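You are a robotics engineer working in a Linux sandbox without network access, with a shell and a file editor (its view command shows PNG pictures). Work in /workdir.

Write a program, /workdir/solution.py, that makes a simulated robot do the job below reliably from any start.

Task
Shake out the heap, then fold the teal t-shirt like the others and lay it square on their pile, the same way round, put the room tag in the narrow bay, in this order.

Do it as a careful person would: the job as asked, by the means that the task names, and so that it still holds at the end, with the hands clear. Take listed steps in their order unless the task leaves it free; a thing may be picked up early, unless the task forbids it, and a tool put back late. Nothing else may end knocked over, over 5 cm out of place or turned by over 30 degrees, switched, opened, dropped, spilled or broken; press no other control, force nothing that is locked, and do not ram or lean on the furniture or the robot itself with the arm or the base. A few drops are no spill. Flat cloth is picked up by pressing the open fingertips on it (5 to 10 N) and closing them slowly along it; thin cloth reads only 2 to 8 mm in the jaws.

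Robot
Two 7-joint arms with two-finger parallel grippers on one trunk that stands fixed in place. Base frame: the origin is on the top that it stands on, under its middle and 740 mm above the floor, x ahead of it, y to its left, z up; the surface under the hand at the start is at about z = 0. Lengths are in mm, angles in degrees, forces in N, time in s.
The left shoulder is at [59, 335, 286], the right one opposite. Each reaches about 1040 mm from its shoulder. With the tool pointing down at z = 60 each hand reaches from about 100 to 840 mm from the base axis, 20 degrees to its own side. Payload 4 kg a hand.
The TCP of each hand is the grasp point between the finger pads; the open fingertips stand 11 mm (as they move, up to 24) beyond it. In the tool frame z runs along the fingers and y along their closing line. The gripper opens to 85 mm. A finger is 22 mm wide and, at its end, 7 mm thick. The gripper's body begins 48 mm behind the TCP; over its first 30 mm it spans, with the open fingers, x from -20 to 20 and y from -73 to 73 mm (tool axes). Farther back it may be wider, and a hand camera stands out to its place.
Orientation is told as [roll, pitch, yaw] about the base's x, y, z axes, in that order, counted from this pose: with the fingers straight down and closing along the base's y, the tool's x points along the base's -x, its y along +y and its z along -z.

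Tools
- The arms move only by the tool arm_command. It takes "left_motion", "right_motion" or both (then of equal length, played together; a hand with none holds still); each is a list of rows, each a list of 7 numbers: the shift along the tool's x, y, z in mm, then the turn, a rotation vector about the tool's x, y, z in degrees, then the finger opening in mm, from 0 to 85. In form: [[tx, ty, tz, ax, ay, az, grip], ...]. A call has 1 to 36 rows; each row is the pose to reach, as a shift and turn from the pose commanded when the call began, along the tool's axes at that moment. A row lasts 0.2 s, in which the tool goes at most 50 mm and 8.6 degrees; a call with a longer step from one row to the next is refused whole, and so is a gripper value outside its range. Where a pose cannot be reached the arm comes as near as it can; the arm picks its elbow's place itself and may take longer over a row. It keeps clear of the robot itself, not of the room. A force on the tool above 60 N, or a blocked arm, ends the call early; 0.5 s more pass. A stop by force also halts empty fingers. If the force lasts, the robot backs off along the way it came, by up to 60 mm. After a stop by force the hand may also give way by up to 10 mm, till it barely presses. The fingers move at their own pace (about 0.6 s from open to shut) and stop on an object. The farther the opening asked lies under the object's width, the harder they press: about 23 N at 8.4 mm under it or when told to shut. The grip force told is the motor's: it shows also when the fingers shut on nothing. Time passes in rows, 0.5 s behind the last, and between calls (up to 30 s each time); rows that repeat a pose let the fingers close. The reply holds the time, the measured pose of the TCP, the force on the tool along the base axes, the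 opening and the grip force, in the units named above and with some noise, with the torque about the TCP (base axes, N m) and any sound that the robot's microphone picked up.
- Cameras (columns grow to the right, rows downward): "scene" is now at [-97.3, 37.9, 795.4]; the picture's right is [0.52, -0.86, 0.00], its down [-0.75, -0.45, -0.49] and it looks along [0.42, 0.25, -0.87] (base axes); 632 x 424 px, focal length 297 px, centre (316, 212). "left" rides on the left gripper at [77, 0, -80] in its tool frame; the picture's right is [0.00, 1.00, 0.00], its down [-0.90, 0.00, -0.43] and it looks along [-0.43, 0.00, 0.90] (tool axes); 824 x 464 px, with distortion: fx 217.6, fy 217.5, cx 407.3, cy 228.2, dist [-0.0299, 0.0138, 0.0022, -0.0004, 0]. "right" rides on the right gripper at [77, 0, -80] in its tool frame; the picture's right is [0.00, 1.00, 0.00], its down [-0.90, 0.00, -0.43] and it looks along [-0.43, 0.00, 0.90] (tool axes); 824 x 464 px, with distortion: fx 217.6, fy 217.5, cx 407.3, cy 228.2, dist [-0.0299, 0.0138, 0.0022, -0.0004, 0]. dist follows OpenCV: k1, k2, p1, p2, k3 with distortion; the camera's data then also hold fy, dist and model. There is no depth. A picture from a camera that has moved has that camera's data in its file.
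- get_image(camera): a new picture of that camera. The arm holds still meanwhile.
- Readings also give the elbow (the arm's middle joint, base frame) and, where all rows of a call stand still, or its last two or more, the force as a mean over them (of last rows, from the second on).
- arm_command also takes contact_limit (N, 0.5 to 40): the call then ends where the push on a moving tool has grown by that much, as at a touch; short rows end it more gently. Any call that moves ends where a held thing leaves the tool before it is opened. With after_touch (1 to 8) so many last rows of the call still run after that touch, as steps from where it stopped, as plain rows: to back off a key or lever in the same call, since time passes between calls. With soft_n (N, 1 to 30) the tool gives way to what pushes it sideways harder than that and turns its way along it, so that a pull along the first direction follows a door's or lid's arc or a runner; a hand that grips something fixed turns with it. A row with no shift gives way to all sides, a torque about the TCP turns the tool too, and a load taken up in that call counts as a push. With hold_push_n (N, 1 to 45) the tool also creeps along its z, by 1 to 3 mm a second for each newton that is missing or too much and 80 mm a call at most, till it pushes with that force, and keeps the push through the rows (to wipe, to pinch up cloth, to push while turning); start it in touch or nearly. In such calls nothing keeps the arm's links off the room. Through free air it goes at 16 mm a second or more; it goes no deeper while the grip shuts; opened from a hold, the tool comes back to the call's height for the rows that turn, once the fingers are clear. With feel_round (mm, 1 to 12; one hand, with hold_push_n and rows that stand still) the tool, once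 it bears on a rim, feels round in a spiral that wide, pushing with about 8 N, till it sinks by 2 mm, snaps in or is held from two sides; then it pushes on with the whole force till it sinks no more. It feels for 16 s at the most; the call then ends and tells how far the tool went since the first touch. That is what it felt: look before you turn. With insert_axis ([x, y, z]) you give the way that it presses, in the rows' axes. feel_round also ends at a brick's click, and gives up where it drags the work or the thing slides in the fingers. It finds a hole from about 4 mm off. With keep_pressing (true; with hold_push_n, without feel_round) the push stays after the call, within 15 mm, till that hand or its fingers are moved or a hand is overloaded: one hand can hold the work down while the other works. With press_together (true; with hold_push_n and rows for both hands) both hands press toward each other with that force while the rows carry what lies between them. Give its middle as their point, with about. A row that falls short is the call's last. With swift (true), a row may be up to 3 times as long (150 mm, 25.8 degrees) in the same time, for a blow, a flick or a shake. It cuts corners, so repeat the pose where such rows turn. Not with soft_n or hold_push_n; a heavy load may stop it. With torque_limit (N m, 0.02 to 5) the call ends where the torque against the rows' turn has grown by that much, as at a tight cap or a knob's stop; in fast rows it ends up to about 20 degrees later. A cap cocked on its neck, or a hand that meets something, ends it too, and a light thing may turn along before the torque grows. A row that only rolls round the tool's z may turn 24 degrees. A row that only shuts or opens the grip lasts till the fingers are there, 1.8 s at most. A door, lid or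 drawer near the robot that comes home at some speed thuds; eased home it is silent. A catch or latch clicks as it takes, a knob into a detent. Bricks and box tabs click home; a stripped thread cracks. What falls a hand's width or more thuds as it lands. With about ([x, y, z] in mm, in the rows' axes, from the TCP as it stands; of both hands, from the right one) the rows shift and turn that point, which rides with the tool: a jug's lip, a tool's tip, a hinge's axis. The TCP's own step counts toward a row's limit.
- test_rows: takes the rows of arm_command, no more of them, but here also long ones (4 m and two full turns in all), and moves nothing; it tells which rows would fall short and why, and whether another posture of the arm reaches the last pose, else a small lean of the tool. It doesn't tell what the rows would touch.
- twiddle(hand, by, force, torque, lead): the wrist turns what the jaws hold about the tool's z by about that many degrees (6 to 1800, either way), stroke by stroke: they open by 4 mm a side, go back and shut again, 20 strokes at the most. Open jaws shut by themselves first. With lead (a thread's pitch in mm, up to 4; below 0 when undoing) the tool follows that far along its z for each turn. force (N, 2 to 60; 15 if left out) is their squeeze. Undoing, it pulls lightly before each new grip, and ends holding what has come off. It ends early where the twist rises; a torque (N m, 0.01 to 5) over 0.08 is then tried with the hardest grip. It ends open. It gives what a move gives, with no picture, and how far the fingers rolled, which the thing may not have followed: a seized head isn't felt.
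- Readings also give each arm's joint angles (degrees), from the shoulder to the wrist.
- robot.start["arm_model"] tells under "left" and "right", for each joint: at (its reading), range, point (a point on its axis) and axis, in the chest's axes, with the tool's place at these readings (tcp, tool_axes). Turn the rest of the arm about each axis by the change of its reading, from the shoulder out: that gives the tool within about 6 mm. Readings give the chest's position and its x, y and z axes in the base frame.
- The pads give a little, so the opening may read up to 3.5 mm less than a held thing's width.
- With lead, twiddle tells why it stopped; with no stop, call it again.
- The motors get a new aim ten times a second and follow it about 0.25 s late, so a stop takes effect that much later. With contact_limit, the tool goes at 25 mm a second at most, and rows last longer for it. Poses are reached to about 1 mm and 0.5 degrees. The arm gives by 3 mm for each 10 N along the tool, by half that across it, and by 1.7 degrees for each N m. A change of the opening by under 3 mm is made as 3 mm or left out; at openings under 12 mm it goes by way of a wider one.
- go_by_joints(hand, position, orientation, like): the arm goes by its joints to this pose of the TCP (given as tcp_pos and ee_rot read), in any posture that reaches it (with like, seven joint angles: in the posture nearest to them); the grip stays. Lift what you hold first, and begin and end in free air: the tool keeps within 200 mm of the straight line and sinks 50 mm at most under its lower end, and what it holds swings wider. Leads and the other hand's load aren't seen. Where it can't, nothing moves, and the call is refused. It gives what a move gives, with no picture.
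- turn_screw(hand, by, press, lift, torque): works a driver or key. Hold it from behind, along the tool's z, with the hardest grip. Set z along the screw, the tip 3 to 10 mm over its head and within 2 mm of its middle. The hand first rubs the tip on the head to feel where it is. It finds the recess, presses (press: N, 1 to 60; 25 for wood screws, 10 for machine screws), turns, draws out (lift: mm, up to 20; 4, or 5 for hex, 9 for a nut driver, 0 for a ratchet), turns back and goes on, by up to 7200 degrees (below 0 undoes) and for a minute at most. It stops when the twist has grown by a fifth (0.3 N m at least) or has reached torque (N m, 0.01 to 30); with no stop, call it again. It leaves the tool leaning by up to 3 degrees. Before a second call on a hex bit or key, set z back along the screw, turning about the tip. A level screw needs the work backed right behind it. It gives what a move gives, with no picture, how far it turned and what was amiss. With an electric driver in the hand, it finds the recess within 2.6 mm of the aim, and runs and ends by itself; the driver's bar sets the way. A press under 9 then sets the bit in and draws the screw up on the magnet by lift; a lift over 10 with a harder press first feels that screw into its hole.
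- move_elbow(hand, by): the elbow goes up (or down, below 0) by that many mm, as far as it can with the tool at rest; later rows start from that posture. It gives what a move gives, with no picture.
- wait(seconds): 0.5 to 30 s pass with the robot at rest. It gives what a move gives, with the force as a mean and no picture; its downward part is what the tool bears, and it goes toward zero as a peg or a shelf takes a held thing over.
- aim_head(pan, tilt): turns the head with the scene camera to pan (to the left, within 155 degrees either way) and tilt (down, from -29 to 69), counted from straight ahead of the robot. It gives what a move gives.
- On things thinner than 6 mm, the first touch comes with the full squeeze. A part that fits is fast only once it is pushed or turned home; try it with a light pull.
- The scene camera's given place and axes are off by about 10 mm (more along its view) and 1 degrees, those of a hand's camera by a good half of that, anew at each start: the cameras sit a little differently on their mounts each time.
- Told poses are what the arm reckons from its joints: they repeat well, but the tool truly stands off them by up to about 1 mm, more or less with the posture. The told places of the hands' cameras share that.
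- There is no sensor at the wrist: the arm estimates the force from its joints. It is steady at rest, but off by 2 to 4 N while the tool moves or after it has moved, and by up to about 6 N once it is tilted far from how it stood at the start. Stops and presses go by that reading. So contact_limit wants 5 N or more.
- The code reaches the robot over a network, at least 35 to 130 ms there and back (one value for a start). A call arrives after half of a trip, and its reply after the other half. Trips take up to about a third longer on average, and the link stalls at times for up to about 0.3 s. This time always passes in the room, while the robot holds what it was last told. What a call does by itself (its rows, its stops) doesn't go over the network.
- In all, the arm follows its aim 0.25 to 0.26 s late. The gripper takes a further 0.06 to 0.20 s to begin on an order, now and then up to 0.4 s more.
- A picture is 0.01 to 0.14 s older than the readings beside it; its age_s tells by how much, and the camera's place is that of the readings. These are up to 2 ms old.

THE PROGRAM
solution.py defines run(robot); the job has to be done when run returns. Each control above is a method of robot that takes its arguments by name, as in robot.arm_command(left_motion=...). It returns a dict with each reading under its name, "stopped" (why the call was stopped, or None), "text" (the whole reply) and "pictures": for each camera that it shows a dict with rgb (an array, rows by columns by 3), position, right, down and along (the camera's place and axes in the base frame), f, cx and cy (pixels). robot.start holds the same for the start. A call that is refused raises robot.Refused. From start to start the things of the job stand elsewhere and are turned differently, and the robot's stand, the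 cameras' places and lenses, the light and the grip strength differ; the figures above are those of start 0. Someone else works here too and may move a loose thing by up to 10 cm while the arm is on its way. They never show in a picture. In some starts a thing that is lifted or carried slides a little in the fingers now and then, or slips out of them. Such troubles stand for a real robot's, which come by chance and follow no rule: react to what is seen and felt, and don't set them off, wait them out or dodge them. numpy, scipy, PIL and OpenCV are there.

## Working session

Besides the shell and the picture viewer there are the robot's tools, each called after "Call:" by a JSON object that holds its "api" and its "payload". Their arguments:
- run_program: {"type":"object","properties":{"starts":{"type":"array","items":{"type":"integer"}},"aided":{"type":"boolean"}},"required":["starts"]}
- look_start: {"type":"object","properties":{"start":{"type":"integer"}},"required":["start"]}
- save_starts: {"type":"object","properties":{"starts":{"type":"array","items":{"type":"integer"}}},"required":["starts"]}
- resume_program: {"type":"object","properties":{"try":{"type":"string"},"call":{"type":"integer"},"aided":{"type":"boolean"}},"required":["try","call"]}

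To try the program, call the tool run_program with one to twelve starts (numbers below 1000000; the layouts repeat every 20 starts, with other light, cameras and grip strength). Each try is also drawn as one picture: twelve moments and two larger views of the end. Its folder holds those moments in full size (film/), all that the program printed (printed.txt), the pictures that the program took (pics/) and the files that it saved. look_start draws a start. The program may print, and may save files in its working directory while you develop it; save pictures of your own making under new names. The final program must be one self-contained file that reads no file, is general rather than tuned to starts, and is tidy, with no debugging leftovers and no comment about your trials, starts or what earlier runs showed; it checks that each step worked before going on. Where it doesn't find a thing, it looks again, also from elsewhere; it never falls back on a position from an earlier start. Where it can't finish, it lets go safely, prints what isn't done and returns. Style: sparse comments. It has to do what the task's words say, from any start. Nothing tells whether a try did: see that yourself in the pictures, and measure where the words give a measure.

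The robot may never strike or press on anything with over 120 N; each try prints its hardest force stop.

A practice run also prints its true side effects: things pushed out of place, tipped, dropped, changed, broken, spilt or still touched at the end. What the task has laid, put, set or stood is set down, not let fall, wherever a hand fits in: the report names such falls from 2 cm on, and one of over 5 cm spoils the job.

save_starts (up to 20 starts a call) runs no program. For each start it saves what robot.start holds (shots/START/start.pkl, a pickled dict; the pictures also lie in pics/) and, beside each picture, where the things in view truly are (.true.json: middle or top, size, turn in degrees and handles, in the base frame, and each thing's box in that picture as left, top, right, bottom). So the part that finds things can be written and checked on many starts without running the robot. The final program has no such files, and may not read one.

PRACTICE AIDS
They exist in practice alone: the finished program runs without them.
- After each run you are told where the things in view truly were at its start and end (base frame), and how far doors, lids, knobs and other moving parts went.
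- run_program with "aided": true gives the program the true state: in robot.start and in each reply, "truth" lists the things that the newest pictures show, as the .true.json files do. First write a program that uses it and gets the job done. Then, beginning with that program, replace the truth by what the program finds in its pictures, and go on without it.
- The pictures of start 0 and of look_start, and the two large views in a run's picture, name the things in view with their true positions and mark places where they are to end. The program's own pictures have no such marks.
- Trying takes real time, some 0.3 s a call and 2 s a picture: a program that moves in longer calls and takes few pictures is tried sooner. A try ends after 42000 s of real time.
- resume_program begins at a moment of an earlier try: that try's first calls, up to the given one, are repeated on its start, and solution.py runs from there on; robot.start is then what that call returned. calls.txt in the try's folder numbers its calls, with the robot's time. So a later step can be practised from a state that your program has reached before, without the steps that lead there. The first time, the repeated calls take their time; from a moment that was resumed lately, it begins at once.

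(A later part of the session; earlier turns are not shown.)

```bash
cd /workdir && cat src/vision.py
```

```text
CELL, MAP_ORIGIN, MAP_SIZE = 1.5, np.array([-150.0, -600.0]), (800, 1050)
MAP_XY = MAP_ORIGIN + CELL * np.stack(np.meshgrid(*map(np.arange, MAP_SIZE), indexing="ij"), -1)


def to_cells(xy):
    """Base x, y as OpenCV's column, row of the map."""
    return ((np.asarray(xy, float) - MAP_ORIGIN) / CELL)[..., ::-1]


def to_base(cells):
    return MAP_ORIGIN + CELL * np.asarray(cells, float)[..., ::-1]


def disc(radius):
    size = 2 * int(round(radius / CELL)) + 1
    return cv2.getStructuringElement(cv2.MORPH_ELLIPSE, (size, size))


class View:
    """A picture with its camera's place, corrected by a shift and a turn on the mount."""

    def __init__(self, camera, picture, mount=np.zeros(6)):
        self.camera, self.picture = camera, picture
        told = np.array([picture["right"], picture["down"], picture["along"]], float).T
        self.position = np.asarray(picture["position"], float) + told @ mount[:3]
        self.axes = told @ Rotation.from_rotvec(mount[3:], degrees=True).as_matrix()
        self.focal = np.array([picture["f"], picture.get("fy", picture["f"])])
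        self.centre = np.array([picture["cx"], picture["cy"]])

    def rays(self, xy, z=0.0):
        local = (xy - self.position[:2]) @ self.axes[:2] + (z - self.position[2]) * self.axes[2]
        return local / np.maximum(local[..., 2:], 1.0)

    def meet(self, rays, z=0.0):
        d = rays @ self.axes.T
        return self.position[:2] + d[..., :2] * (z - self.position[2]) / d[..., 2:]

    def sample(self, xy, z=0.0):
        """The colours at these places of a level plane, and where they can be seen."""
        rays = self.rays(xy, z).astype(np.float32)
        x, y = np.clip(rays[..., 0], -3, 3), np.clip(rays[..., 1], -3, 3)
        k1, k2, p1, p2, k3 = map(float, self.picture.get("dist", np.zeros(5)))
        r2 = x * x + y * y
        gain = 1 + r2 * (k1 + r2 * (k2 + r2 * k3))
        u = np.float32(self.centre[0] + self.focal[0] * (x * gain + 2 * p1 * x * y + p2 * (r2 + 2 * x * x)))
        v = np.float32(self.centre[1] + self.focal[1] * (y * gain + p1 * (r2 + 2 * y * y) + 2 * p2 * x * y))
        rgb = np.ascontiguousarray(self.picture["rgb"], np.uint8)
        seen = (u > 1) & (u < rgb.shape[1] - 2) & (v > 1) & (v < rgb.shape[0] - 2)
        if self.camera != "scene":
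            seen &= y < 0.1 + np.clip(abs(x) - 0.55, 0, 0.1)  # the fingers hide the rest
        return cv2.remap(rgb, u, v, cv2.INTER_CUBIC), seen

    def top(self, z=0.0):
        return self.sample(MAP_XY, z)


def chroma(rgb):
    f = cv2.GaussianBlur(rgb.astype(np.float32), (0, 0), 1.0) + 4
    return np.log(f[..., 0] / f[..., 1]), np.log(f[..., 1] / f[..., 2]), f[..., 1]


def wood_mask(rgb, seen):
    red, yellow, light = chroma(rgb)
    warm = seen & (red > 0.05) & (red < 0.55) & (yellow > 0.1) & (yellow < 0.8) & (light > 60)
    if not warm.any():
        return warm.astype(np.uint8)
    wood = seen & (abs(red - np.median(red[warm])) < 0.12) & (abs(yellow - np.median(yellow[warm])) < 0.2)
    return cv2.morphologyEx(wood.astype(np.uint8), cv2.MORPH_CLOSE, disc(5))


def teal_mask(rgb):
    f = cv2.GaussianBlur(rgb.astype(np.float32), (0, 0), 0.7)
    r, g, b = f[..., 0], f[..., 1], f[..., 2]
    teal = ((g + b) / 2 - r) / (r + g + b + 20)
    core = (teal > 0.1) & (b > 0.72 * g) & (g > 0.68 * b)
    core = cv2.morphologyEx(core.astype(np.uint8), cv2.MORPH_OPEN, disc(1.5))
    return (cv2.dilate(core, disc(4.5)) > 0) & (teal > 0.02)


def evenly(polygon, step):
    points = np.vstack([polygon, polygon[:1]])
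    run = np.r_[0, np.cumsum(np.linalg.norm(np.diff(points, axis=0), axis=1))]
    at = np.linspace(0, run[-1], int(run[-1] / step), endpoint=False)
    return np.stack([np.interp(at, run, points[:, k]) for k in (0, 1)], 1)


def outline_of(mask, least=0.0):
    """The largest patch's outline, anticlockwise, a point every 3 mm."""
    contours = cv2.findContours(mask.astype(np.uint8), cv2.RETR_EXTERNAL, cv2.CHAIN_APPROX_NONE)[0]
    if not contours or max(map(cv2.contourArea, contours)) * CELL ** 2 <= least:
        return None
    points = to_base(max(contours, key=cv2.contourArea)[:, 0])
    if cv2.contourArea(points.astype(np.float32), True) < 0:
        points = points[::-1]
    return evenly(sum(np.roll(points, k, 0) for k in range(-1, 2)) / 3, 3)


def area_of(outline):
    return cv2.contourArea(outline.astype(np.float32))


def middle_of(outline):
    m = cv2.moments(outline.astype(np.float32))
    return np.array([m["m10"], m["m01"]]) / m["m00"]


def inward_at(outline, i, reach=7):
    return left_of(unit(outline[(i + reach) % len(outline)] - outline[i - reach]))


def sharpest_tip(outline):
    bulge = [distance(outline, (np.roll(outline, k, 0) + np.roll(outline, -k, 0)) / 2) for k in (15, 30)]
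    return outline[(sum(bulge) + 0.5 * distance(outline, middle_of(outline))).argmax()]


def grain_of(view):
    rgb, seen = view.top()
    seen &= np.linalg.norm(MAP_XY - view.position[:2], axis=-1) < 1.3 * view.position[2]
    light = np.log(chroma(rgb)[2])
    return light - cv2.GaussianBlur(light, (0, 0), 6), cv2.erode(wood_mask(rgb, seen), np.ones((45, 45)))


def match_grain(a, b, half=20, search=16):
    """Pairs of places at which two maps show the same marks in the wood."""
    rim = half + search
    both = np.pad((a[1] & b[1])[rim + 1:-rim - 1, rim + 1:-rim - 1], rim + 1)
    marks = cv2.goodFeaturesToTrack(a[0], 50, 0.02, 22, mask=both, blockSize=15)
    pairs = []
    for c, r in [] if marks is None else marks.reshape(-1, 2).astype(int):
        score = cv2.matchTemplate(b[0][r - rim:r + rim + 1, c - rim:c + rim + 1],
                                  a[0][r - half:r + half + 1, c - half:c + half + 1], cv2.TM_CCOEFF_NORMED)
        i, j = np.unravel_index(score.argmax(), score.shape)
        best = score[i, j]
        if best < 0.6 or not (0 < i < 2 * search and 0 < j < 2 * search):
            continue
        fine = [(hi - lo) / (4 * best - 2 * hi - 2 * lo + 1e-9)
                for lo, hi in ((score[i - 1, j], score[i + 1, j]), (score[i, j - 1], score[i, j + 1]))]
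        score[max(i - 4, 0):i + 5, max(j - 4, 0):j + 5] = -1
        if best - score.max() > 0.06:
            pairs.append([MAP_XY[r, c], MAP_XY[r, c] + CELL * (np.array([i, j]) + fine - search)])
    return np.array(pairs).reshape(-1, 2, 2)


class Eyes:
    CAMERAS = ("left", "right", "scene")

    def __init__(self, robot):
        self.robot = robot
        self.mount = {c: np.zeros(6) for c in self.CAMERAS}

    def view(self, camera, picture=None):
        if picture is None:
            reply = self.robot.get_image(camera=camera)
            picture = reply["pictures"][camera]
            for t in reply.get("truth", []):  #DBG
                if "teal" in t["name"]: self.truth = t; log("TRUTH", camera, np.array(t["own_corners"] + [t["neck"]]).astype(int).tolist(), t["lies_open"], t["top_z"], t["corners"])  #DBG
        return View(camera, picture, self.mount[camera])

    def calibrate(self, views):
        """Find how the cameras sit on their mounts, so that all views agree on the table's grain."""
        spread = np.array([8, 8, 8, 0.8, 0.8, 0.8])
        for loss in ("soft_l1", "cauchy"):
            grains = [grain_of(v) for v in views]
            ties = []
            for i, j in itertools.combinations(range(len(views)), 2):
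                pairs = match_grain(grains[i], grains[j])
                if len(pairs):
                    ties.append((i, j, views[i].rays(pairs[:, 0]), views[j].rays(pairs[:, 1])))

            def misfit(x):
                mount = dict(zip(self.CAMERAS, x.reshape(3, 6)))
                moved = [View(v.camera, v.picture, mount[v.camera]) for v in views]
                gaps = [(moved[i].meet(a) - moved[j].meet(b)).ravel() for i, j, a, b in ties]
                return np.concatenate(gaps + [(x.reshape(3, 6) / spread).ravel()])

            fit = least_squares(misfit, np.ravel([self.mount[c] for c in self.CAMERAS]), loss=loss)
            self.mount = dict(zip(self.CAMERAS, fit.x.reshape(3, 6)))
            views = [self.view(v.camera, v.picture) for v in views]
        log("CALIB", len(fit.fun) // 2, np.median(abs(fit.fun)).round(2), fit.x.reshape(3, 6).round(2).tolist())  #DBG
        return views


def teal_outline(views, z=4.0):
    """The outline of what some view shows as teal and none as bare."""
    teal, bare = np.zeros(MAP_SIZE, bool), np.zeros(MAP_SIZE, bool)
    for view in views:
        rgb, seen = view.top(z)
        mask = teal_mask(rgb)
        red, yellow, _ = chroma(rgb)
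        teal |= mask
        bare |= seen & ~mask & (red > 0.02) & (yellow > 0.1)
    return outline_of(cv2.morphologyEx((teal & ~bare).astype(np.uint8), cv2.MORPH_OPEN, disc(3)), 3000)
```

```bash
cd /workdir && cat src/things.py
```

```text
class Frame:
    """A place on the table with a heading: y runs along the heading and x to its left."""

    def __init__(self, origin, angle, length=0.0, width=0.0):
        self.origin, self.angle = np.asarray(origin, float), angle
        self.length, self.width = length, width
        self.ahead = direction(angle)
        self.left = left_of(self.ahead)

    def at(self, x, y):
        return self.origin + np.multiply.outer(x, self.left) + np.multiply.outer(y, self.ahead)

    def local(self, xy):
        offset = np.asarray(xy, float) - self.origin
        return offset @ self.left, offset @ self.ahead

    def corners(self):
        return self.at(np.array([1, -1, -1, 1]) * self.width / 2, np.array([1, 1, -1, -1]) * self.length / 2)


def read_map(values, xy):
    cells = to_cells(xy).astype(np.float32).reshape(-1, xy.shape[-2], 2)
    return cv2.remap(values.astype(np.float32), cells[..., 0], cells[..., 1], cv2.INTER_LINEAR).reshape(xy.shape[:-1])


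def fit_pattern(values, x, y, weight, guess, shift, turn):
    """The frame near the guess in which the weighted points gather the most from a map, and that mean."""
    for step, angles in ((3.0, np.arange(-turn, turn + 0.1, 1.0)), (0.75, np.arange(-1, 1.1, 0.25))):
        dx, dy = (g.ravel() for g in np.meshgrid(*(np.arange(-s, s + 0.1, step) for s in shift)))
        found = []
        for angle in guess.angle + angles:
            frame = Frame(guess.origin, angle)
            score = read_map(values, frame.at(x + dx[:, None], y + dy[:, None])) @ weight / abs(weight).sum()
            found.append((score.max(), angle, frame.at(dx[score.argmax()], dy[score.argmax()])))
        best, angle, origin = max(found, key=lambda f: f[0])
        guess, shift = Frame(origin, angle, guess.length, guess.width), np.minimum(shift, 3)
    return guess, best


def box_of(points):
    """The tightest box round some points, headed along its longer side."""
    centre, size, angle = cv2.minAreaRect(points.astype(np.float32))
    return Frame(centre, angle + 90 * (size[1] > size[0]), max(size), min(size))


def find_table(view):
    """A frame along the table's right edge, level with the trunk."""
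    rgb, seen = view.top()
    redness = np.clip(chroma(rgb)[0], 0.1, 0.8) * seen
    wood = wood_mask(rgb, seen) > 0
    values = np.where(seen, redness - np.median(redness[wood]) if wood.any() else 0, 0)
    x, y = (g.ravel() for g in np.meshgrid([-22, -13, -4, 4, 13, 22], np.arange(-240, 241, 12.0)))
    weight = np.where(x < 0, 1.0, -1.0)
    guess = Frame(Frame((0, 0), 45).at(-450, 280), 45)
    edge, score = fit_pattern(np.maximum(values, 0), x, y, weight, guess, (210, 0), 12)
    log("TABLE", edge.origin.round(), edge.angle, round(score, 3))  #DBG
    return Frame(edge.at(0, edge.local((0, 0))[1]), edge.angle) if score > 0.05 else None


def find_pile(view):
    """The top shirt of the pile, headed towards its collar."""
    rgb, seen = view.top(PILE_TOP - 8)
    red, yellow, light = chroma(rgb)
    wood = wood_mask(rgb, seen) > 0
    if not wood.any():
        return None
    red, yellow = red - np.median(red[wood]), yellow - np.median(yellow[wood])
    mask = seen & (yellow > 0.3) & (red < 0.02) & (red > -0.4) & (light > 0.6 * np.median(light[wood]))
    outline = outline_of(cv2.morphologyEx(mask.astype(np.uint8), cv2.MORPH_OPEN, disc(3)), 25000)
    if outline is None or read_map(cv2.erode(seen.astype(np.uint8), disc(4.5)), outline).min() < 1:
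        return None
    box = box_of(outline)
    x, y = box.local(outline)
    flanks = abs(y) < 0.3 * box.length
    slope = np.mean([np.polyfit(y[flanks & (side * x > 0)], x[flanks & (side * x > 0)], 1)[0] for side in (1, -1)])
    box = Frame(box.origin, box.angle + np.degrees(slope))
    x, y = box.local(outline)
    pile = Frame(box.at((x.min() + x.max()) / 2, (y.min() + y.max()) / 2), box.angle, np.ptp(y), np.ptp(x))
    light = np.log(light)
    seams = np.clip(cv2.GaussianBlur(light, (0, 0), 3) - light, 0, 0.06)
    x, y = np.meshgrid(np.arange(-45, 46, 2.0), np.arange(52, 100, 2.0))
    ends = [read_map(seams, pile.at(x, end * y)).mean() for end in (1, -1)]
    log("ENDS", np.round(ends, 4))  #DBG
    if ends[1] > ends[0]:
        pile = Frame(pile.origin, pile.angle + 180, pile.length, pile.width)
    return pile if 200 < pile.length < 260 and 165 < pile.width < 215 else None


def find_bay(view, guess, shift=24, turn=6):
    """The narrow bay by its bright rims, headed across it towards the pile, and how well they show."""
    rgb, seen = view.top(RIM_TOP)
    light = np.log(chroma(rgb)[2])
    ridge = np.clip(light - cv2.GaussianBlur(light, (0, 0), 3), -0.12, 0.12) * cv2.erode(seen.astype(np.uint8), disc(12))
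    ridge[cv2.dilate(teal_mask(rgb).astype(np.uint8), disc(7)) > 0] = 0
    long, short = np.arange(-105, 106, 5.0), np.arange(-30, 100, 4.0)
    points = [(a, b) for a in long for b in (-32, 31)] + [(a, b) for a in (-110.5, 110.5) for b in short]
    x, y = np.array(points).T
    bay, score = fit_pattern(ridge, x, y, np.ones(len(x)), guess, (shift, shift), turn)
    log("BAY", bay.origin.round(), bay.angle, round(score, 3))  #DBG
    return bay, score


def find_tag(view, near=(300, 0), within=900, z=TAG_HEIGHT):
    """The cream patch near a place that is most like the tag in size and shape."""
    rgb, seen = view.top(z)
    red, yellow, light = chroma(rgb)
    wood = wood_mask(rgb, seen) > 0
    if not wood.any():
        return None
    red, blue = red - np.median(red[wood]), np.log(light) - yellow
    pale = (blue - np.median(blue[wood]) - 2 * red) * (seen & (red > -0.4))
    pale = cv2.morphologyEx(cv2.morphologyEx(pale, cv2.MORPH_CLOSE, disc(3)), cv2.MORPH_OPEN, disc(4.5))
    found = []
    for level in np.arange(0.15, 1.4, 0.1):
        for contour in cv2.findContours((pale > level).astype(np.uint8), cv2.RETR_LIST, cv2.CHAIN_APPROX_NONE)[0]:
            area = cv2.contourArea(contour) * CELL ** 2
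            if 1400 < area < 3800:
                box = box_of(to_base(contour[:, 0]))
                misfit = abs(box.length - 74) + abs(box.width - 31) + 80 * (1 - area / box.length / box.width)
                inner, outer = (Frame(box.origin, box.angle, 74 + grow, 31 + grow).corners() for grow in (-18, 24))
                redder = read_map(red, outer) - read_map(red, inner).mean()
                if misfit < 26 and np.sort(redder)[1] > 0.07 and distance(box.origin, near) < within:
                    found.append((misfit, box))
    steady = [(misfit, box) for misfit, box in found if sum(distance(box.origin, b.origin) < 5 for _, b in found) > 2]
    return min(steady, key=lambda f: f[0])[1] if steady else None


def find_shirt(view):
    return teal_outline([view])


def fit_shirt(outline):
    """The frame, from the neckline, in which most of an open shirt's edge lies on the outline; None if little does."""
    shape = evenly(np.vstack([HALF_SHIRT, HALF_SHIRT[-2:0:-1] * (-1, 1)]), 6)
    middle = outline.mean(0)
    model, edge = shape @ [1j, 1], (outline[::2] - middle) @ [1, 1j]
    twist = np.subtract.outer(*(np.angle(np.roll(p, -2) - np.roll(p, 2), True) for p in (edge, model)))
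    found = []
    for angle in range(0, 360, 2):
        i, j = np.nonzero(abs(wrap(twist - angle)) < 15)
        votes = edge[i] - model[j] * np.exp(1j * np.radians(angle))
        count = cv2.GaussianBlur(np.histogram2d(votes.real, votes.imag, 200, [(-400, 400)] * 2)[0], (0, 0), 1.5)
        found.append((count.max(), Frame(middle + 4 * np.array(divmod(count.argmax(), 200)) - 398, angle)))
    shirt = max(found, key=lambda f: f[0])[1]
    matched = 6 * (gaps_to(outline, shirt.at(*shape.T)) < 9).sum()
    log("FIT", shirt.origin.round(), shirt.angle, matched)  #DBG
    return shirt if matched > 600 else None


def gaps_to(outline, points):
    return distance(points[:, None], outline).min(1)


def hem_gap(outline, shirt):
    return gaps_to(outline, shirt.at(np.linspace(-132, 132, 5), np.full(5, -420))).max()


def find_neck(outline, shirt):
    """The frame of the neckline, if it lies free on the outline."""
    if gaps_to(outline, shirt.at(np.array([-52, 0, 52]), np.array([13, 0, 13]))).max() > 22:
        return None
    steps = np.arange(-24, 25)
    sideways, up = (np.interp(abs(3 * steps), NECKLINE[0], row) for row in NECKLINE[1:])
    shape = up + 1j * np.sign(steps) * sideways
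    near = np.flatnonzero(distance(outline, shirt.origin) < 30)
    pieces = (outline @ [1, 1j])[(near[:, None] + steps) % len(outline)]
    centred, model = pieces - pieces.mean(1, keepdims=True), shape - shape.mean()
    turn = np.exp(1j * np.angle(centred @ model.conj()))
    misfit = np.sqrt((abs(centred - turn[:, None] * model) ** 2).mean(1))
    i = misfit.argmin()
    origin = pieces[i].mean() - turn[i] * shape.mean()
    log("COLLAR", round(misfit[i], 2))  #DBG
    return Frame((origin.real, origin.imag), np.angle(turn[i], True)) if misfit[i] < 3.2 else shirt


def front_seam(view, neck):
    """How clearly the deep seam of the collar's front shows below a neckline; None if it is hidden."""
    rgb = view.sample(neck.at(*np.meshgrid(np.arange(-90, 91, 1.5), np.arange(15, -100, -1.5))), 3.0)[0]
    if teal_mask(rgb)[15:60, 25:-25].mean() < 0.99:
        return None
    light = np.log(chroma(rgb)[2])
    valley = cv2.GaussianBlur(light, (0, 0), 3) - light
    valley = np.clip(valley / (1.48 * np.median(abs(valley[20:, 15:-15])) + 1e-6), -2.5, 2.5)
    shift, wide, deep = (g.reshape(-1, 1) for g in np.mgrid[-8:9:2, 52:65:3, 42:61:2])
    t = np.linspace(-0.85, 0.85, 35)
    x, y = wide * t + shift * (1 - 0.6 * t * t), deep * (1 - abs(t) ** 2.3)
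    return cv2.remap(valley, np.float32((x + 90) / 1.5), np.float32((y + 15) / 1.5), cv2.INTER_LINEAR).mean(1).max()


def measure_open(outline, neck, angle):
    """The frame of a shirt that lies wide open with its collar roughly that way; y is 0 at the collar's tips."""
    shirt = Frame(neck.origin, angle)
    for _ in range(2):
        x, y = shirt.local(outline)
        sides = [x[(y < -215) & (y > -320) & (side * x > 0)] for side in (1, -1)]
        if min(map(len, sides)) < 20:
            return None
        sides = [np.median(s) for s in sides]
        shirt = Frame(neck.origin, heading(neck.origin - shirt.at(np.mean(sides), -268)))
    x, y = shirt.local(outline)
    hem = y[(abs(x) < 65) & (y < -200)]
    log("OPEN", "sides", np.round(sides), "angle", round(shirt.angle, 1), round(neck.angle), "y", y.min().round(), y.max().round(), "hem", hem.max(initial=-999).round(), "x", x.min().round(), x.max().round(), "area", round(area_of(outline)))  #DBG
    if not (290 < np.ptp(sides) < 350 and len(hem) and hem.max() < -375 and abs(wrap(shirt.angle - angle)) < 18):
        return None
    return Frame(shirt.at(0, y.max()), shirt.angle, y.max() - np.median(hem), np.ptp(sides))


def measure_folded(outline, frame):
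    """The box in which a folded shirt lies, from the lines of its two sides; headed nearly like the frame."""
    x, y = frame.local(outline)
    flanks = abs(y - (y.min() + y.max()) / 2) < 0.36 * np.ptp(y)
    lines = np.array([np.polyfit(y[part], x[part], 1) for part in (flanks & (x > x.mean()), flanks & (x < x.mean()))])
    slope, offset = lines.mean(0)
    frame = Frame(frame.at(offset, 0), frame.angle + np.degrees(np.arctan(slope)))
    x, y = frame.local(outline)
    return Frame(frame.at(0, (y.min() + y.max()) / 2), frame.angle, np.ptp(y), 2 * np.median(abs(x[flanks])))
```

```bash
cd /workdir && head -c 28000 src/job.py
```

```text
Pinch = namedtuple("Pinch", "xy way opening scoop", defaults=(38.0, 0.0))  # the finger at xy stays, the other comes from way

LOOK_ROUND = (((450, 330, 305, -90), (380, -80, 275, -70)),
              ((400, 200, 235, -180), (380, -100, 305, -160)),
              ((430, 200, 305, -270), (380, -120, 255, -250)))
SIDES = {"left": 1, "right": -1}
CORNER = 74.0
ROUND_ARC = ((0.03, 0.12), (0.13, 0.24), (0.29, 0.33), (0.49, 0.36), (0.68, 0.34), (0.85, 0.26), (0.96, 0.14), (1, 0))
DRAWN_ARC = ((0.02, 0.08), (0.1, 0.2), (0.25, 0.33), (0.42, 0.4), (0.58, 0.35), (0.76, 0.18), (0.9, 0.05), (1, 0), (1, 0))


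def shaken(pose):
    return [pose + dz * UP for dz in (0, -70, -70, 0, 0, -70, -70, 0, 0)]


def along_edge(outline, i, inward, opening):
    """A pinch that closes along the outline, just inside a tip."""
    return Pinch(outline[i] + 13 * inward - opening / 2 * left_of(inward), left_of(inward), opening)


def corner_pinches(box, outline, depth, opening, scoop):
    """Two pinches across the far end of a folded shirt, near its corners."""
    x, y = box.local(outline)
    return {h: Pinch(box.at(side * CORNER, y[abs(x - side * CORNER) < 8].max(initial=0) - depth), box.ahead, opening, scoop)
            for h, side in SIDES.items()}


def by_hand(stops):
    return {h: [stop[h] for stop in stops] for h in HANDS}


def walk_from(outline, i, way, far):
    """The indices along the outline from i on, till it is that far away."""
    walk = (i + way * np.arange(len(outline) // 2)) % len(outline)
    return walk[:np.argmax(np.r_[distance(outline[walk], outline[i]) > far, True]) + 1]


def in_reach_of_both(outline, holds):
    """Whether each hand can take its place without the arms crossing."""
    line = outline[holds["left"]] - outline[holds["right"]]
    return np.linalg.norm(line) > 205 and abs(wrap(heading(line) - 90)) < 78


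class Job:
    def __init__(self, robot):
        self.robot, self.arms, self.eyes = robot, Arms(robot), Eyes(robot)
        self.table = self.work = self.pile = self.heap = self.tag = None
        self.trunk = self.tray_edge = None
        self.shaken = False

    # Looking

    def look_from(self, xy, height, camera_side=None, hand="left"):
        """A view down on a place."""
        arms = self.arms
        side = heading(xy - SHOULDER[hand][:2]) if camera_side is None else camera_side
        stand = xy - 25 * direction(side)
        yaw = arms.easy_yaws({hand: side + 180}, [({hand: stand}, 0)], 360)[hand]
        arms.reach({hand: [self.risen(hand), arms.aim(hand, stand, height, yaw)]})
        return self.eyes.view(hand)

    def risen(self, hand, z=135.0):
        now = self.arms.pose[hand]
        return self.arms.aim(hand, z=max(now[2], z), lean=now[LEAN])

    def park(self, hand):
        """Swing an arm out of the way."""
        place = SHOULDER[hand][:2] + (np.array([420, 0]) if hand == "left" else np.array([270, -230]))
        yaw = self.arms.easy_yaws({hand: 0}, [({hand: place}, 0)], 30)[hand]
        self.arms.reach({hand: [self.risen(hand, 180), self.arms.aim(hand, place, 290, yaw)]})

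    def seek(self, name, find, views=(), last_seen=None):
        """What find makes of the views at hand, else of new ones by the left hand and the head."""
        def new_views():
            if last_seen is not None:
                yield self.look_from(last_seen, 270)
            yield self.eyes.view("scene")
            for hand in HANDS:
                self.park(hand)
            for pan, tilt in ((30, 60), (-30, 65), (60, 50), (10, 45)):
                self.arms.take(self.robot.aim_head(pan=pan, tilt=tilt))
                yield self.eyes.view("scene")
            for place in ((560, 560), (620, 280), (420, 80), (290, -130), (200, -260)):
                yield self.look_from(np.array(place, float), 280)

        for view in itertools.chain(views, new_views()):
            found = find(view)
            if found is not None:
                return found
        raise Setback(f"the {name} is nowhere to be seen")

    def look_round(self):
        views = [self.eyes.view(c, p) for c, p in self.robot.start["pictures"].items()]
        for stand in LOOK_ROUND:
            self.arms.go({h: [self.arms.aim(h, p[:2], p[2], p[3])] for h, p in zip(HANDS, stand)}, pace=100)
            views += [self.eyes.view(h) for h in HANDS]
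        views = self.eyes.calibrate(views)
        head, hands = [v for v in views if v.camera == "scene"], [v for v in views if v.camera != "scene"]
        self.table = self.seek("table's edge", find_table, head + hands)
        self.pile = self.seek("pile", find_pile, hands + head)
        self.heap = middle_of(self.seek("teal shirt", find_shirt, hands + head))
        self.tag = next(filter(None, map(find_tag, head + hands)), None)
        self.choose_work_place()

    def choose_work_place(self):
        """Between the mast, the table's edge and the tray; the neckline is to lie at the origin."""
        table = self.table
        self.trunk = table.local((0, 0))[0]
        x, y = table.local(Frame(self.pile.origin, self.pile.angle, 340, 226).corners())
        near = np.argsort(y)[:2]
        near = near[np.argsort(x[near])]
        self.tray_edge = np.interp([110, 330], x[near], y[near]).min()
        past_mast = np.sqrt(max(115 ** 2 - (333 - self.trunk) ** 2, 0))
        self.work = Frame(table.at(220, min(max(past_mast + 440, 500), self.tray_edge - 42)), table.angle)
        log("PLACE", "trunk", round(self.trunk), "tray", round(self.tray_edge), "top", table.local(self.work.origin)[1].round())  #DBG

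    def survey(self, centre, name, z=4.0, height=345.0):
        """Both hands look down on the shirt."""
        arms, place = self.arms, Frame(centre, self.table.angle)
        spots = {"left": place.at(110, 45), "right": place.at(-110, 0)}
        yaws = arms.easy_yaws({h: place.angle + 180 for h in HANDS}, [(spots, 0)], 360)
        arms.reach({h: [self.risen(h), arms.aim(h, spots[h], height, yaws[h], 85 if h == "left" else 50)] for h in HANDS})
        views = [self.eyes.view(h) for h in HANDS]
        outline = teal_outline(views, z)
        snap(name, views[1].top(z)[0], lines=[] if outline is None else [outline])  #DBG
        if outline is None:
            raise Setback("the shirt is not where it was laid")
        return outline, views

    def look_at_pile(self):
        self.pile = self.seek("pile", find_pile, last_seen=self.pile.origin)
        log("PILE", self.pile.origin.round(), round(self.pile.angle, 1), round(self.pile.length), round(self.pile.width))  #DBG

    # Handling cloth

    def pinch(self, pinches, later=(), surface=1.0):
        """Press the open fingertips on the cloth and close them along it; later holds the stops to come."""
        arms = self.arms
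        centres = {h: p.xy + p.way * p.opening / 2 for h, p in pinches.items()}
        yaws = arms.easy_yaws({h: heading(p.way) - 90 for h, p in pinches.items()}, [(centres, 0), *later])
        give = {h: left_of(p.way) for h, p in pinches.items()}
        poses = eased({h: arms.aim(h, centres[h], surface + 4, yaws[h], p.opening, -p.scoop * p.way)
                       for h, p in pinches.items()}, give)
        for pose in poses.values():
            pose[2] += touch_height(pose)
        arms.reach({h: [p + 85 * UP] for h, p in poses.items()})
        if not arms.go({h: [p + 15 * UP, p] for h, p in poses.items()}, ease=False):
            raise Setback("a hand does not get down to the cloth")
        for h, pose in poses.items():
            pose[2] = arms.pose[h][2]
        arms.play([{h: poses[h] - shut * p.opening * np.r_[p.way / 2, 0, 0, 1, 0, 0] for h, p in pinches.items()}
                   for shut in (0, 0, 0, 0.25, 0.5, 0.75, 1, 1.02)], hold_push_n=7)
        if not all(map(arms.holds, pinches)):
            self.let_go({h: p.way for h, p in pinches.items()})
            raise Miss("the fingers caught no cloth")

    def carry(self, paths, pace=48.0):
        arrived = self.arms.go(paths, pace)
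        if not all(map(self.arms.holds, paths)):
            raise Setback("the load slipped out of the fingers")
        if not arrived:
            self.arms.raise_elbows(paths)
            if not self.arms.go({h: p[-1:] for h, p in paths.items()}):
                raise Setback("an arm does not get to its place")

    def let_go(self, ways, opening=36.0):
        """Open so that one finger smooths the pinched edge down that way, and rise."""
        paths = {}
        for h, way in ways.items():
            shut = self.arms.pose[h].copy()
            free = shut + np.r_[way * opening / 2, 0, 0, opening - shut[GRIP], 0, 0]
            free[2] += max(touch_height(free) - touch_height(shut), 0)
            paths[h] = [(shut + free) / 2, free, free + UP, free + 20 * UP, free + 62 * UP]
        self.arms.go(paths)

    def put_down(self):
        """Lower what the hands hold onto the work place and leave them empty and raised."""
        arms = self.arms
        holding = [h for h in HANDS if arms.holds(h)]
        if holding and self.work is not None:
            high = {h: max(arms.pose[h][2], 120) for h in HANDS}
            spots = {h: self.work.at(110 * SIDES[h] if len(holding) == 2 else 0, -230) for h in holding}
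            for h in set(HANDS) - set(holding):
                arms.go({h: [arms.aim(h, z=high[h] + 60, grip=50)]})
                self.park(h)
            arms.go({h: [arms.aim(h, z=high[h]), arms.aim(h, spots[h], high[h]),
                         arms.aim(h, spots[h] + 110 * self.work.ahead, 12)] for h in holding})
        arms.go({h: [arms.aim(h, grip=max(arms.width(h) + 10, 50), lean=arms.pose[h][LEAN])] * 3 for h in HANDS}, ease=False)
        arms.go({h: [self.risen(h, 180)] for h in HANDS})

    def lay(self, end, half, length, yaws, splay=0.0):
        """Shake what hangs from both hands, then draw it onto the table so that the hands finish at the end."""
        def at(back, z, turned=1.0, room=0.0):
            outward = end.at(half, -back) - SHOULDER["left"][:2]
            shift = max(room - np.linalg.norm(outward), 0) * unit(outward)
            return {h: self.arms.aim(h, end.at(side * half, -back) + shift, z, yaws[h] + side * splay * turned)
                    for h, side in SIDES.items()}

        top, paths = at(length - 110, length + 66, room=290), {}
        for h in HANDS:
            first = self.risen(h, 195)
            first[:2] += 0.3 * (top[h][:2] - first[:2])
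            paths[h] = [first] + shaken(top[h]) + [at(length + 45, length + z)[h] for z in (36, 6)]
        self.carry(paths, pace=80)
        self.arms.raise_elbows()
        stops = [at(length - 15, length - 34), at(0.6 * length, 0.5 * length - 14), at(0.3 * length, 0.2 * length - 4, 0.5),
                 at(45, 26, 0), at(0, 9, 0), at(0, 5, 0)]
        self.carry(by_hand(stops))

    def turn_over(self, travel, way, rise, arc):
        """Lead each pinch over an arc, as far as its travel."""
        self.carry({h: [self.arms.pose[h] + np.r_[way * far * ahead, far * up + rise * min(0.35 + 3 * ahead, 1), 0, 0, 0, 0]
                        for ahead, up in arc] for h, far in travel.items()})
        self.let_go({h: way for h in travel})

    # Shaking out and spreading

    def shake_out(self, pick=None):
        """Hang the shirt by a tip, shake it, take its lowest tip too and lay it out between the two."""
        arms, table = self.arms, self.table
        self.park("right")
        view = self.look_from(self.heap + 50 * unit(self.heap - SHOULDER["left"][:2]), 270 if self.shaken else 235)
        outline = find_shirt(view)
        if outline is None:
            self.heap = middle_of(self.seek("teal shirt", find_shirt))
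            raise Miss("the shirt has been moved")
        if pick is None:
            middle = middle_of(outline)
            long = np.linalg.eigh(np.cov(outline.T))[1][:, 1]
            reach = (outline - middle) @ long * np.sign(long @ middle)
            pick = outline[reach > reach.max() - 25].mean(0)
        i = distance(outline, pick).argmin()
        inward = inward_at(outline, i, 10)
        snap("heap", view.top(4)[0], [outline[i]], [outline])  #DBG
        high = table.at(self.trunk - 140, self.tray_edge - 150)
        tail = table.at(max(self.trunk - 290, 110), self.tray_edge - 385)
        head = table.at(self.trunk + 60, self.tray_edge - 35)
        end = Frame(table.at(max(self.trunk - 225, 130), self.tray_edge - 75), table.angle)
        self.pinch({"left": along_edge(outline, i, inward, 50)}, [({"left": tail}, 0), ({"left": end.at(205, -340)}, -45)], 3)
        self.heap = self.work.at(0, -230)
        start = arms.xy("left")
        self.carry({"left": [arms.aim("left", start + 60 * inward, 225), arms.aim("left", start + 0.25 * (high - start), 490)]
                    + shaken(arms.aim("left", high, 555)) + [arms.aim("left", tail, 476)]}, pace=80)
        self.carry({"left": [arms.aim("left", tail + part * (head - tail), z) for part, z in ((0.12, 416), (0.6, 166), (1, 31))]}, pace=60)
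        self.shaken = True
        view = self.look_from(tail + 115 * unit(head - tail), 250, heading(head - tail), "right")
        outline = find_shirt(view)
        if outline is None:
            raise Setback("the shirt's far tip is out of sight")
        i = distance(outline, arms.xy("left")).argmax()
        inward = unit(arms.xy("left") - outline[i])
        turn = wrap(table.angle + 90 - heading(inward))
        snap("strip", view.top(4)[0], [outline[i]], [outline])  #DBG
        self.pinch({"right": along_edge(outline, i, inward, 40)}, [({"right": end.at(-205, y)}, turn) for y in (0, -340)], 2)
        span = distance(arms.xy("left"), arms.xy("right"))
        self.lay(end, 0.485 * span, 300, {"left": arms.pose["left"][YAW] - 45, "right": arms.pose["right"][YAW] + turn})
        self.let_go({h: np.zeros(2) for h in HANDS}, 50)

    def lay_by(self, outline, holds, length, end):
        """Pinch an edge at two places, shake the shirt and lay it flat with that edge ahead."""
        line = unit(outline[holds["left"]] - outline[holds["right"]])
        turn = wrap(end.angle + 90 - heading(line))
        outward = -left_of(line) * np.sign(sum(left_of(line) @ inward_at(outline, i) for i in holds.values()))
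        half = distance(outline[holds["left"]], outline[holds["right"]]) / 2
        self.pinch({h: Pinch(outline[i] - 27 * outward, outward, 36) for h, i in holds.items()},
                   [({h: end.at(half * side, y) for h, side in SIDES.items()}, turn) for y in (0, -420)])
        half = distance(self.arms.xy("left"), self.arms.xy("right")) / 2
        self.lay(end, half, length, {h: self.arms.pose[h][YAW] + turn for h in HANDS}, VAR["splay"])
        self.let_go({h: end.ahead for h in HANDS})

    def back_is_up(self, neck, views):
        seams = [seam for seam in (front_seam(view, neck) for view in views) if seam is not None]
        if not seams:
            self.park("right")
            seams = [front_seam(self.look_from(neck.at(0, -30), 220), neck) or 0]
        log("SEAM", np.round(seams, 2))  #DBG
        return max(seams) < 0.92

    def open_further(self, outline, shirt, neck, back_up):
        """One step towards a shirt that lies open: by its shoulders, else by its hem, else by a tip."""
        work = self.work
        if neck is not None:
            collar = distance(outline, neck.origin).argmin()
            way = 1 if back_up else -1  # the left hand takes the wearer's left side
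            holds = {h: walk_from(outline, collar, side * way, VAR["half"])[-1] for h, side in SIDES.items()}
            if in_reach_of_both(outline, holds):
                return self.lay_by(outline, holds, 380, Frame(work.at(0, -30), work.angle))
            return self.shake_out(neck.at(way * 248, -95))
        if shirt is not None and hem_gap(outline, shirt) < 25:
            ends = [distance(outline, shirt.at(x, -420)).argmin() for x in (132, -132)]
            holds = dict(zip(HANDS, sorted(ends, key=lambda i: -outline[i, 1])))
            if in_reach_of_both(outline, holds):
                return self.lay_by(outline, holds, 400, Frame(work.at(-35, -10), work.angle))
        return self.shake_out(sharpest_tip(outline))

    def spread(self):
        """Get the shirt to lie open on its front, with its collar away from the robot."""
        relaid = False
        for _ in range(VAR["rounds"]):
            with contextlib.suppress(Miss):
                if not self.shaken:
                    self.shake_out()
                outline, views = self.survey(self.work.at(0, -215), "open")
                self.heap = middle_of(outline)
                shirt = fit_shirt(outline)
                neck = shirt and find_neck(outline, shirt)
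                back_up = neck is not None and self.back_is_up(neck, views)
                flat = measure_open(outline, neck, self.work.angle) if back_up else None
                if flat is not None and distance(flat.origin, self.work.origin) < 60:
                    if hem_gap(outline, shirt) < 25 or relaid:
                        return flat, outline
                    relaid = True
                self.open_further(outline, shirt, neck, back_up)
        raise Setback("the shirt does not come to lie open")

    # Folding

    def fold_side(self, shirt, outline, side):
        """Fold a side with its sleeve onto the back, so that the pile's width is left."""
        crease, way = self.pile.width / 2 + VAR["crease"], side * shirt.left
        for attempt in range(4):
            x, y = shirt.local(outline)
            x = side * x
            log("SIDE", side, [int(x[abs(y + a) < 12].max(initial=0)) for a in range(30, 450, 45)])  #DBG
            if x.max() < crease + 20:
                return outline
            sleeve = np.where((y > -200) & (y < -15), x - 0.25 * abs(y + 150), -999).argmax()
            hem = max(y[np.where(y < -320, x - 0.35 * y, -999).argmax()], 22 - shirt.length)
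            while hem < -340 and crowding({"right": np.r_[shirt.at(side * 150, hem), 0, shirt.angle + 180, 0, -20 * shirt.ahead]}).any():
                hem += 8
            edges = {"left": (x[sleeve] - 5, y[sleeve] + 5), "right": (x[abs(y - hem) < 12].max(initial=0), hem)}
            if side < 0:  # both fingers have to stand on the table
                edges = {h: (min(x, self.table.local(shirt.at(0, y))[0] - 22), y) for h, (x, y) in edges.items()}
            edges = {h: e for h, e in edges.items() if e[0] > crease + 14}
            if not edges or attempt == 3:
                break
            with contextlib.suppress(Miss):
                self.pinch({h: Pinch(shirt.at(side * (e[0] - 27), e[1]), way, 38, 4 * attempt) for h, e in edges.items()})
                self.turn_over({h: max(2 * (e[0] - 27 - crease - 2), 30) for h, e in edges.items()}, -way, 8, ROUND_ARC)
            outline, _ = self.survey(shirt.at(0, -215), "side", 7)
        raise Setback("a side does not stay folded")

    def fold_in_half(self, shirt, outline):
        """Bring the collar over onto the hem, so that the pile's length is left."""
        for attempt in range(3):
            strip = measure_folded(outline, shirt)
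            log("STRIP", strip.origin.round(), round(strip.angle, 1), round(strip.length), round(strip.width))  #DBG
            if strip.length < 400 or abs(strip.width - self.pile.width) > 27:
                break
            pinches = corner_pinches(strip, outline, 32, 42, 4 * attempt)
            spots = {h: strip.local(p.xy) for h, p in pinches.items()}
            crease = strip.length / 2 - self.pile.length - VAR["over"]
            try:
                self.pinch(pinches, [({h: strip.at(x, 2 * crease - y) for h, (x, y) in spots.items()}, 0)], 3)
            except Miss:
                outline, _ = self.survey(strip.origin, "side", 7)
                continue
            self.turn_over({h: 2 * (y - crease) for h, (x, y) in spots.items()}, -strip.ahead, 14, DRAWN_ARC if VAR["drawn"] else ROUND_ARC)
            return Frame(strip.at(0, crease - self.pile.length / 2), strip.angle)
        raise Setback("the shirt does not fold in half")

    def measure_package(self, frame, outline, views):
        """The folded shirt's box, headed towards its fold, if it is like those on the pile."""
        package = measure_folded(outline, frame)
        x, y = package.local(outline)
        full = area_of(outline) / package.length / package.width
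        log("PACKAGE", package.origin.round(), round(package.angle, 1), round(package.length), round(package.width), "x", x.min().round(), x.max().round(), "full %.2f" % full)  #DBG
        if abs(package.length - self.pile.length - 10) > 30 or abs(package.width - self.pile.width - 5) > 28:
            raise Setback("the folded shirt is not of the pile's size")
        return package

    def drape(self, package, outline, floor, attempt):
        """Take the package by its fold, and draw it onto the pile from the collar's end."""
        arms, depth, bite = self.arms, VAR["depth"], VAR["bite"]
        goal = Frame(self.pile.origin, self.pile.angle + 180)
        turn = wrap(goal.angle - package.angle)
        pinches = corner_pinches(package, outline, depth, depth + 14, VAR["scoop"] + 4 * attempt)
        spots = {h: np.array(package.local(p.xy + (depth - bite) * p.way)) for h, p in pinches.items()}
        hang = package.length / 2 + np.mean([y for x, y in spots.values()])
        self.pinch(pinches, [({h: goal.at(x, y - back) for h, (x, y) in spots.items()}, turn) for back in (0, hang)], floor + 5)
        held = {h: arms.pose[h].copy() for h in HANDS}

        def turned(places, z, angle):
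            spin = Rotation.from_euler("z", angle, degrees=True).as_matrix()[:2, :2]
            return {h: arms.aim(h, places[h], z, held[h][YAW] + angle, lean=spin @ held[h][LEAN]) for h in HANDS}

        def over_pile(back, z):
            return turned({h: goal.at(x, y - back) for h, (x, y) in spots.items()}, z, wrap(goal.angle - package.angle))

        def on_the_way(part, z, share):
            start, end = (np.mean([p[:2] for p in poses.values()], 0) for poses in (held, over_pile(hang + 25, z)))
            frame = Frame(start + part * (end - start), package.angle + share * turn)
            outward = frame.at(CORNER, 0) - SHOULDER["left"][:2]
            frame.origin += max(205 + 0.65 * z - np.linalg.norm(outward), 0) * unit(unit(outward) + package.ahead)
            return turned({h: frame.at(side * CORNER, 0) for h, side in SIDES.items()}, z, share * turn)

        high, drag = PILE_TOP + hang + 30, VAR["drag"]
        self.carry(by_hand([on_the_way(0, floor + 30, 0), on_the_way(drag / 2, floor + 0.55 * hang, 0), on_the_way(drag, floor + hang + 25, 0),
                            on_the_way(0.5, high, 0.4), on_the_way(0.8, high, 0.8), over_pile(hang + 25, high)]), pace=45)
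        arms.raise_elbows()
        pile = next(filter(None, (find_pile(self.eyes.view(camera)) for camera in Eyes.CAMERAS)), None)
        log("PILE AGAIN", pile and (np.round(self.pile.local(pile.origin)), round(wrap(pile.angle - self.pile.angle), 1)))  #DBG
        if pile is not None and distance(pile.origin, self.pile.origin) > 15:
            self.pile = Frame(pile.origin, self.pile.angle + wrap(pile.angle - self.pile.angle, 180), pile.length, pile.width)
            goal = Frame(self.pile.origin, self.pile.angle + 180)
        stops = [over_pile(hang + 20, PILE_TOP + hang + 8)]
        stops += [over_pile((hang + 15) * (1 - t), PILE_TOP + 12 + (hang - 12) * (1 - t ** VAR["slack"]))
                  for t in (0.15, 0.35, 0.55, 0.75, 0.9, 1, 1)]
        self.carry(by_hand(stops), pace=35)
        self.let_go({h: goal.ahead for h in HANDS}, depth + 10)
        arms.go({h: [self.risen(h, 200)] for h in HANDS})

    def stack(self, frame):
        """Lay the folded shirt on the pile, and again if its edges are not over the pile's."""
        floor = 0.0
        for attempt in range(3):
            if not floor:
                outline, views = self.survey(frame.origin, "half", 12, 260)
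                package = self.measure_package(frame, outline, views)
                self.park("right")  #DBG
                self.look_at_pile()
            try:
                self.drape(package, outline, floor, attempt)
                floor = PILE_TOP
            except Miss:
                if not floor:
                    continue
            pile = self.pile
            self.heap = pile.origin
            self.park("right")
            views = [self.look_from(pile.origin, 280)]
            outline = teal_outline(views, PILE_TOP + 10)
            if outline is None:
                break
            snap("final", views[0].top(PILE_TOP + 10)[0], lines=[outline, pile.corners()])  #DBG
            package = self.measure_package(Frame(pile.origin, pile.angle + 180), outline, views)
            x, y = pile.local(outline)
            beyond = np.array([x.max(), -x.min(), y.max(), -y.min()]) - np.repeat([pile.width, pile.length], 2) / 2 - 4
            log("FINAL", "beyond (left right collar fold)", beyond.round(), "box", np.round(pile.local(package.origin)), round(wrap(package.angle - pile.angle, 180), 1))  #DBG
            if abs(beyond).max() < VAR["tol"]:
                return
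        raise Setback("the shirt does not lie square on the pile")

    def do_shirt(self):
        shirt, outline = self.spread()
        for side in (-1, 1):
            outline = self.fold_side(shirt, outline, side)
        self.stack(self.fold_in_half(shirt, outline))

    # The tag

    def take_tag(self, tag, yaw, lean, by_ends):
        """Grip the tag by its ends or its sides, with a last look from just above; tells the height of the grip."""
        arms, width = self.arms, 74 if by_ends else 31
        offset = np.zeros(2) if by_ends else -0.75 * lean
        for _ in range(4):
            yaw += wrap(tag.angle - 90 * by_ends - yaw, 180)
            arms.reach({"left": [arms.aim("left", tag.origin + offset, 115, yaw, min(width + 25, 85), lean)]})
            seen = find_tag(self.eyes.view("left"), tag.origin, 150)
            log("TAG", seen and (seen.origin.round(1), round(seen.angle), round(seen.length), round(seen.width)))  #DBG
            if seen is None:
                raise Miss("the tag is not where it was")
            shift, turn = seen.origin - tag.origin, wrap(seen.angle - tag.angle, 180)
            self.tag = tag = seen
            if np.linalg.norm(shift) > 30:
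                raise Miss("the tag has been moved")
            if np.linalg.norm(shift) < 8 and abs(turn) < 6:
                break
        else:
            raise Miss("the tag does not lie still")
        pose = arms.aim("left", tag.origin + offset, 0, yaw + turn, width, lean)
        pose[2], pose[GRIP] = 4 + touch_height(pose), arms.pose["left"][GRIP]
        arms.go({"left": [pose + 22 * UP]}, ease=False)
        if not arms.go({"left": [pose]}, ease=False, contact_limit=10):
            raise Miss("a finger came down on the tag")
        pose[GRIP] = width - 12
        arms.go({"left": [pose] * 3}, ease=False)
        if abs(arms.width("left") - width) > 7:
            raise Miss("the fingers missed the tag")
        return pose[2]

    def set_down(self, pose):
        """Lower the tag till it stands, and let go."""
        arms = self.arms
        self.carry({"left": [pose + 24 * UP]})
        arms.go({"left": [pose - 2 * UP]}, ease=False, contact_limit=6)
        if arms.pose["left"][2] > pose[2] + 7:
            raise Setback("the tag does not go down to the bottom")
        free = arms.aim("left", grip=min(arms.width("left") + 20, 85), lean=arms.pose["left"][LEAN])
        arms.go({"left": [free] * 3 + [free + 90 * UP]}, ease=False)

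    def look_at_bay(self):
        """The narrow bay, at whichever end of the pile it is."""
        def find(view):
            bays = [find_bay(view, Frame(self.pile.at(0, -end * PILE_TO_BAY), self.pile.angle + 90 - 90 * end)) for end in (1, -1)]
            bay, score = max(bays, key=lambda foun
```

```bash
cd /workdir && tail -c +28001 src/job.py
```

```text
d: found[1])
            if score < 0.075:
                bay, score = find_bay(view, bays[0][0], 110, 20)
            return bay if score > 0.075 else None

        return self.seek("narrow bay", find, last_seen=self.pile.at(0, -60))

    def do_tag(self):
        arms = self.arms
        self.park("right")
        bay = self.look_at_bay()
        self.tag = tag = self.seek("room tag", find_tag, [self.eyes.view("scene")], self.tag and self.tag.origin)
        if distance(tag.origin, SHOULDER["right"][:2]) < 135:  # too near the other arm's foot for wide open jaws
            lean = -20 * tag.ahead * np.sign(tag.ahead @ (tag.origin - SHOULDER["right"][:2]))
            self.take_tag(tag, arms.easy_yaws({"left": tag.angle}, [({"left": tag.origin}, 0)])["left"], lean, False)
            held = arms.pose["left"].copy()
            shift = np.r_[self.work.at(0, -330) - held[:2], 0, 0, 0, 0, 0]
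            self.carry({"left": [held + 25 * UP, held + shift + 25 * UP]})
            self.set_down(held + shift)
            self.tag = tag = Frame(self.tag.origin + shift[:2], self.tag.angle)
        along = -45 * np.sign(bay.left @ bay.origin)
        spot = bay.at(along, 0)
        tilt = easy_lean("left", np.r_[spot, 10], bay.ahead) @ bay.ahead
        yaw = arms.easy_yaws({"left": bay.angle}, [({"left": spot}, 0)], 360)["left"]
        first = yaw + wrap(tag.angle - 90 - yaw, 180)
        arms.reach({"left": [self.risen("left"), arms.aim("left", tag.origin, 170, first)]})
        z = self.take_tag(tag, first, tilt * direction(first), True)
        lean = tilt * bay.ahead
        before = spot + 190 * unit(self.work.at(0, -200) - spot)
        self.carry({"left": [self.risen("left", 40), arms.aim("left", before, 45, yaw, lean=lean),
                             arms.aim("left", (before + spot) / 2, 115, yaw, lean=lean), arms.aim("left", spot, 130, yaw, lean=lean)]})
        arms.raise_elbows(["left"])
        seen, score = find_bay(self.eyes.view("left"), bay, 110, 20)
        bay = seen if score > 0.06 else bay
        pose = arms.aim("left", bay.at(along, 0), z + BAY_FLOOR, yaw + wrap(bay.angle - yaw), lean=lean)
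        self.carry({"left": [pose + 90 * UP]})
        self.set_down(pose)
        arms.go({"left": [self.risen("left", 150)]})
        view = self.eyes.view("left")
        self.tag = tag = find_tag(view, pose[:2], 100, BAY_FLOOR + TAG_HEIGHT)
        log("TAG IN BAY", tag and (np.round(bay.local(tag.origin)), round(wrap(tag.angle - bay.angle - 90, 180))))  #DBG
        if tag is None or (abs(np.array(bay.local(tag.corners()))).max(1) > (112, 32)).any():
            raise Setback("the tag does not lie in the narrow bay")


def run(robot):
    job = Job(robot)
    VAR.update(VARIANTS.get(tuple(int(round(x)) for x in robot.start["left_tcp_pos"][:2]), {})); log("VARIANT", VAR)  #DBG
    job.look_round()
    for step, tries in ((job.do_shirt, VAR["tries"]), (job.do_tag, 3)):
        for _ in range(tries):
            try:
                step()
                break
            except (Setback, robot.Refused) as why:
                log("SETBACK", why)  #DBG
                print("Not done:", why)
                job.put_down()
    job.park("left")
```

```bash
cd /workdir && cat fin.py && cat mk.sh && ls runs | tail -20 && ls runs/011_start3 runs/011_start3/pics | head -80 && python fin.py 011 'final' 6 170 1.1
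```

```text
import sys,glob,cv2,numpy as np,os,msheet,re
# crops round the outline drawn in the snaps
def crop(f,half=190,s=1.3):
    im=cv2.imread(f);m=(im[...,2]>200)&(im[...,1]<60)&(im[...,0]<60)
    t=(im[...,0].astype(int)-im[...,2]>40)&(im[...,1].astype(int)-im[...,2]>40)
    r,c=np.nonzero(t);x,y=-150+1.5*np.median(r),-600+1.5*np.median(c);u,v=(x+y)/2**.5,(y-x)/2**.5
    o=msheet.rot(im,u-half,u+half,v-half,v+half,s)[:int(2*half/s),:int(2*half/s)].copy();cv2.putText(o,f.split('/')[-2][9:]+' '+os.path.basename(f)[:-4],(4,14),0,0.45,(255,255,255),1);return o
def sheet(fs,cols,**k):
    ims=[crop(f,**k) for f in fs]
    while len(ims)%cols: ims.append(ims[0]*0)
    cv2.imwrite('view/a.png',np.vstack([np.hstack(ims[i:i+cols]) for i in range(0,len(ims),cols)]))
if __name__=='__main__':
    sheet([f for f in sorted(glob.glob('runs/%s_start*/s*.jpg'%sys.argv[1])) if re.search(sys.argv[2],f)],int(sys.argv[3]),half=float(sys.argv[4]),s=float(sys.argv[5]))
# usage: mk.sh FLAT starts...
F=$1; shift
for n in "$@"; do echo $n; done | xargs -P2 -I{} sh -c "FLAT=$F timeout 560 python mock1.py {} 2>&1 | sed -e 's/ F \[0, 0, 0\]//g' > /tmp/m{}.txt"
for n in "$@"; do echo "--- $n"; grep -A1 -E '!!|SETBACK|Traceback|Error|^==|PLACE|FINAL|TAG IN|PACKAGE|File' /tmp/m$n.txt | grep -v '^--' | cut -c1-200; done
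009_start11
009_start13
009_start2
009_start4
009_start8
010_start0
010_start12
010_start14
010_start3
010_start5
010_start6
011_start0
011_start1
011_start12
011_start14
011_start18
011_start3
011_start5
011_start6
011_start7
runs/011_start3:
calls.txt
film
film.png
log.txt
pics
printed.txt
s01_heap.jpg
s02_strip.jpg
s03_open.jpg
s04_open.jpg
s05_open.jpg
s06_side.jpg
s07_side.jpg
s08_half.jpg
s09_final.jpg
solution.py

runs/011_start3/pics:
000_left.json
000_left.png
000_right.json
000_right.png
000_scene.json
000_scene.png
002_left.json
002_left.png
003_right.json
003_right.png
006_left.json
006_left.png
007_right.json
007_right.png
009_left.json
009_left.png
010_right.json
010_right.png
014_left.json
014_left.png
024_right.json
024_right.png
035_left.json
035_left.png
036_right.json
036_right.png
047_left.json
047_left.png
048_right.json
048_right.png
060_left.json
060_left.png
061_right.json
061_right.png
071_left.json
071_left.png
072_right.json
072_right.png
081_left.json
081_left.png
082_right.json
082_right.png
092_left.json
092_left.png
093_right.json
093_right.png
098_left.json
098_left.png
107_left.json
107_left.png
108_right.json
108_right.png
109_scene.json
109_scene.png
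116_left.json
116_left.png
119_left.json
119_left.png
120_scene.json
120_scene.png
123_left.json
```

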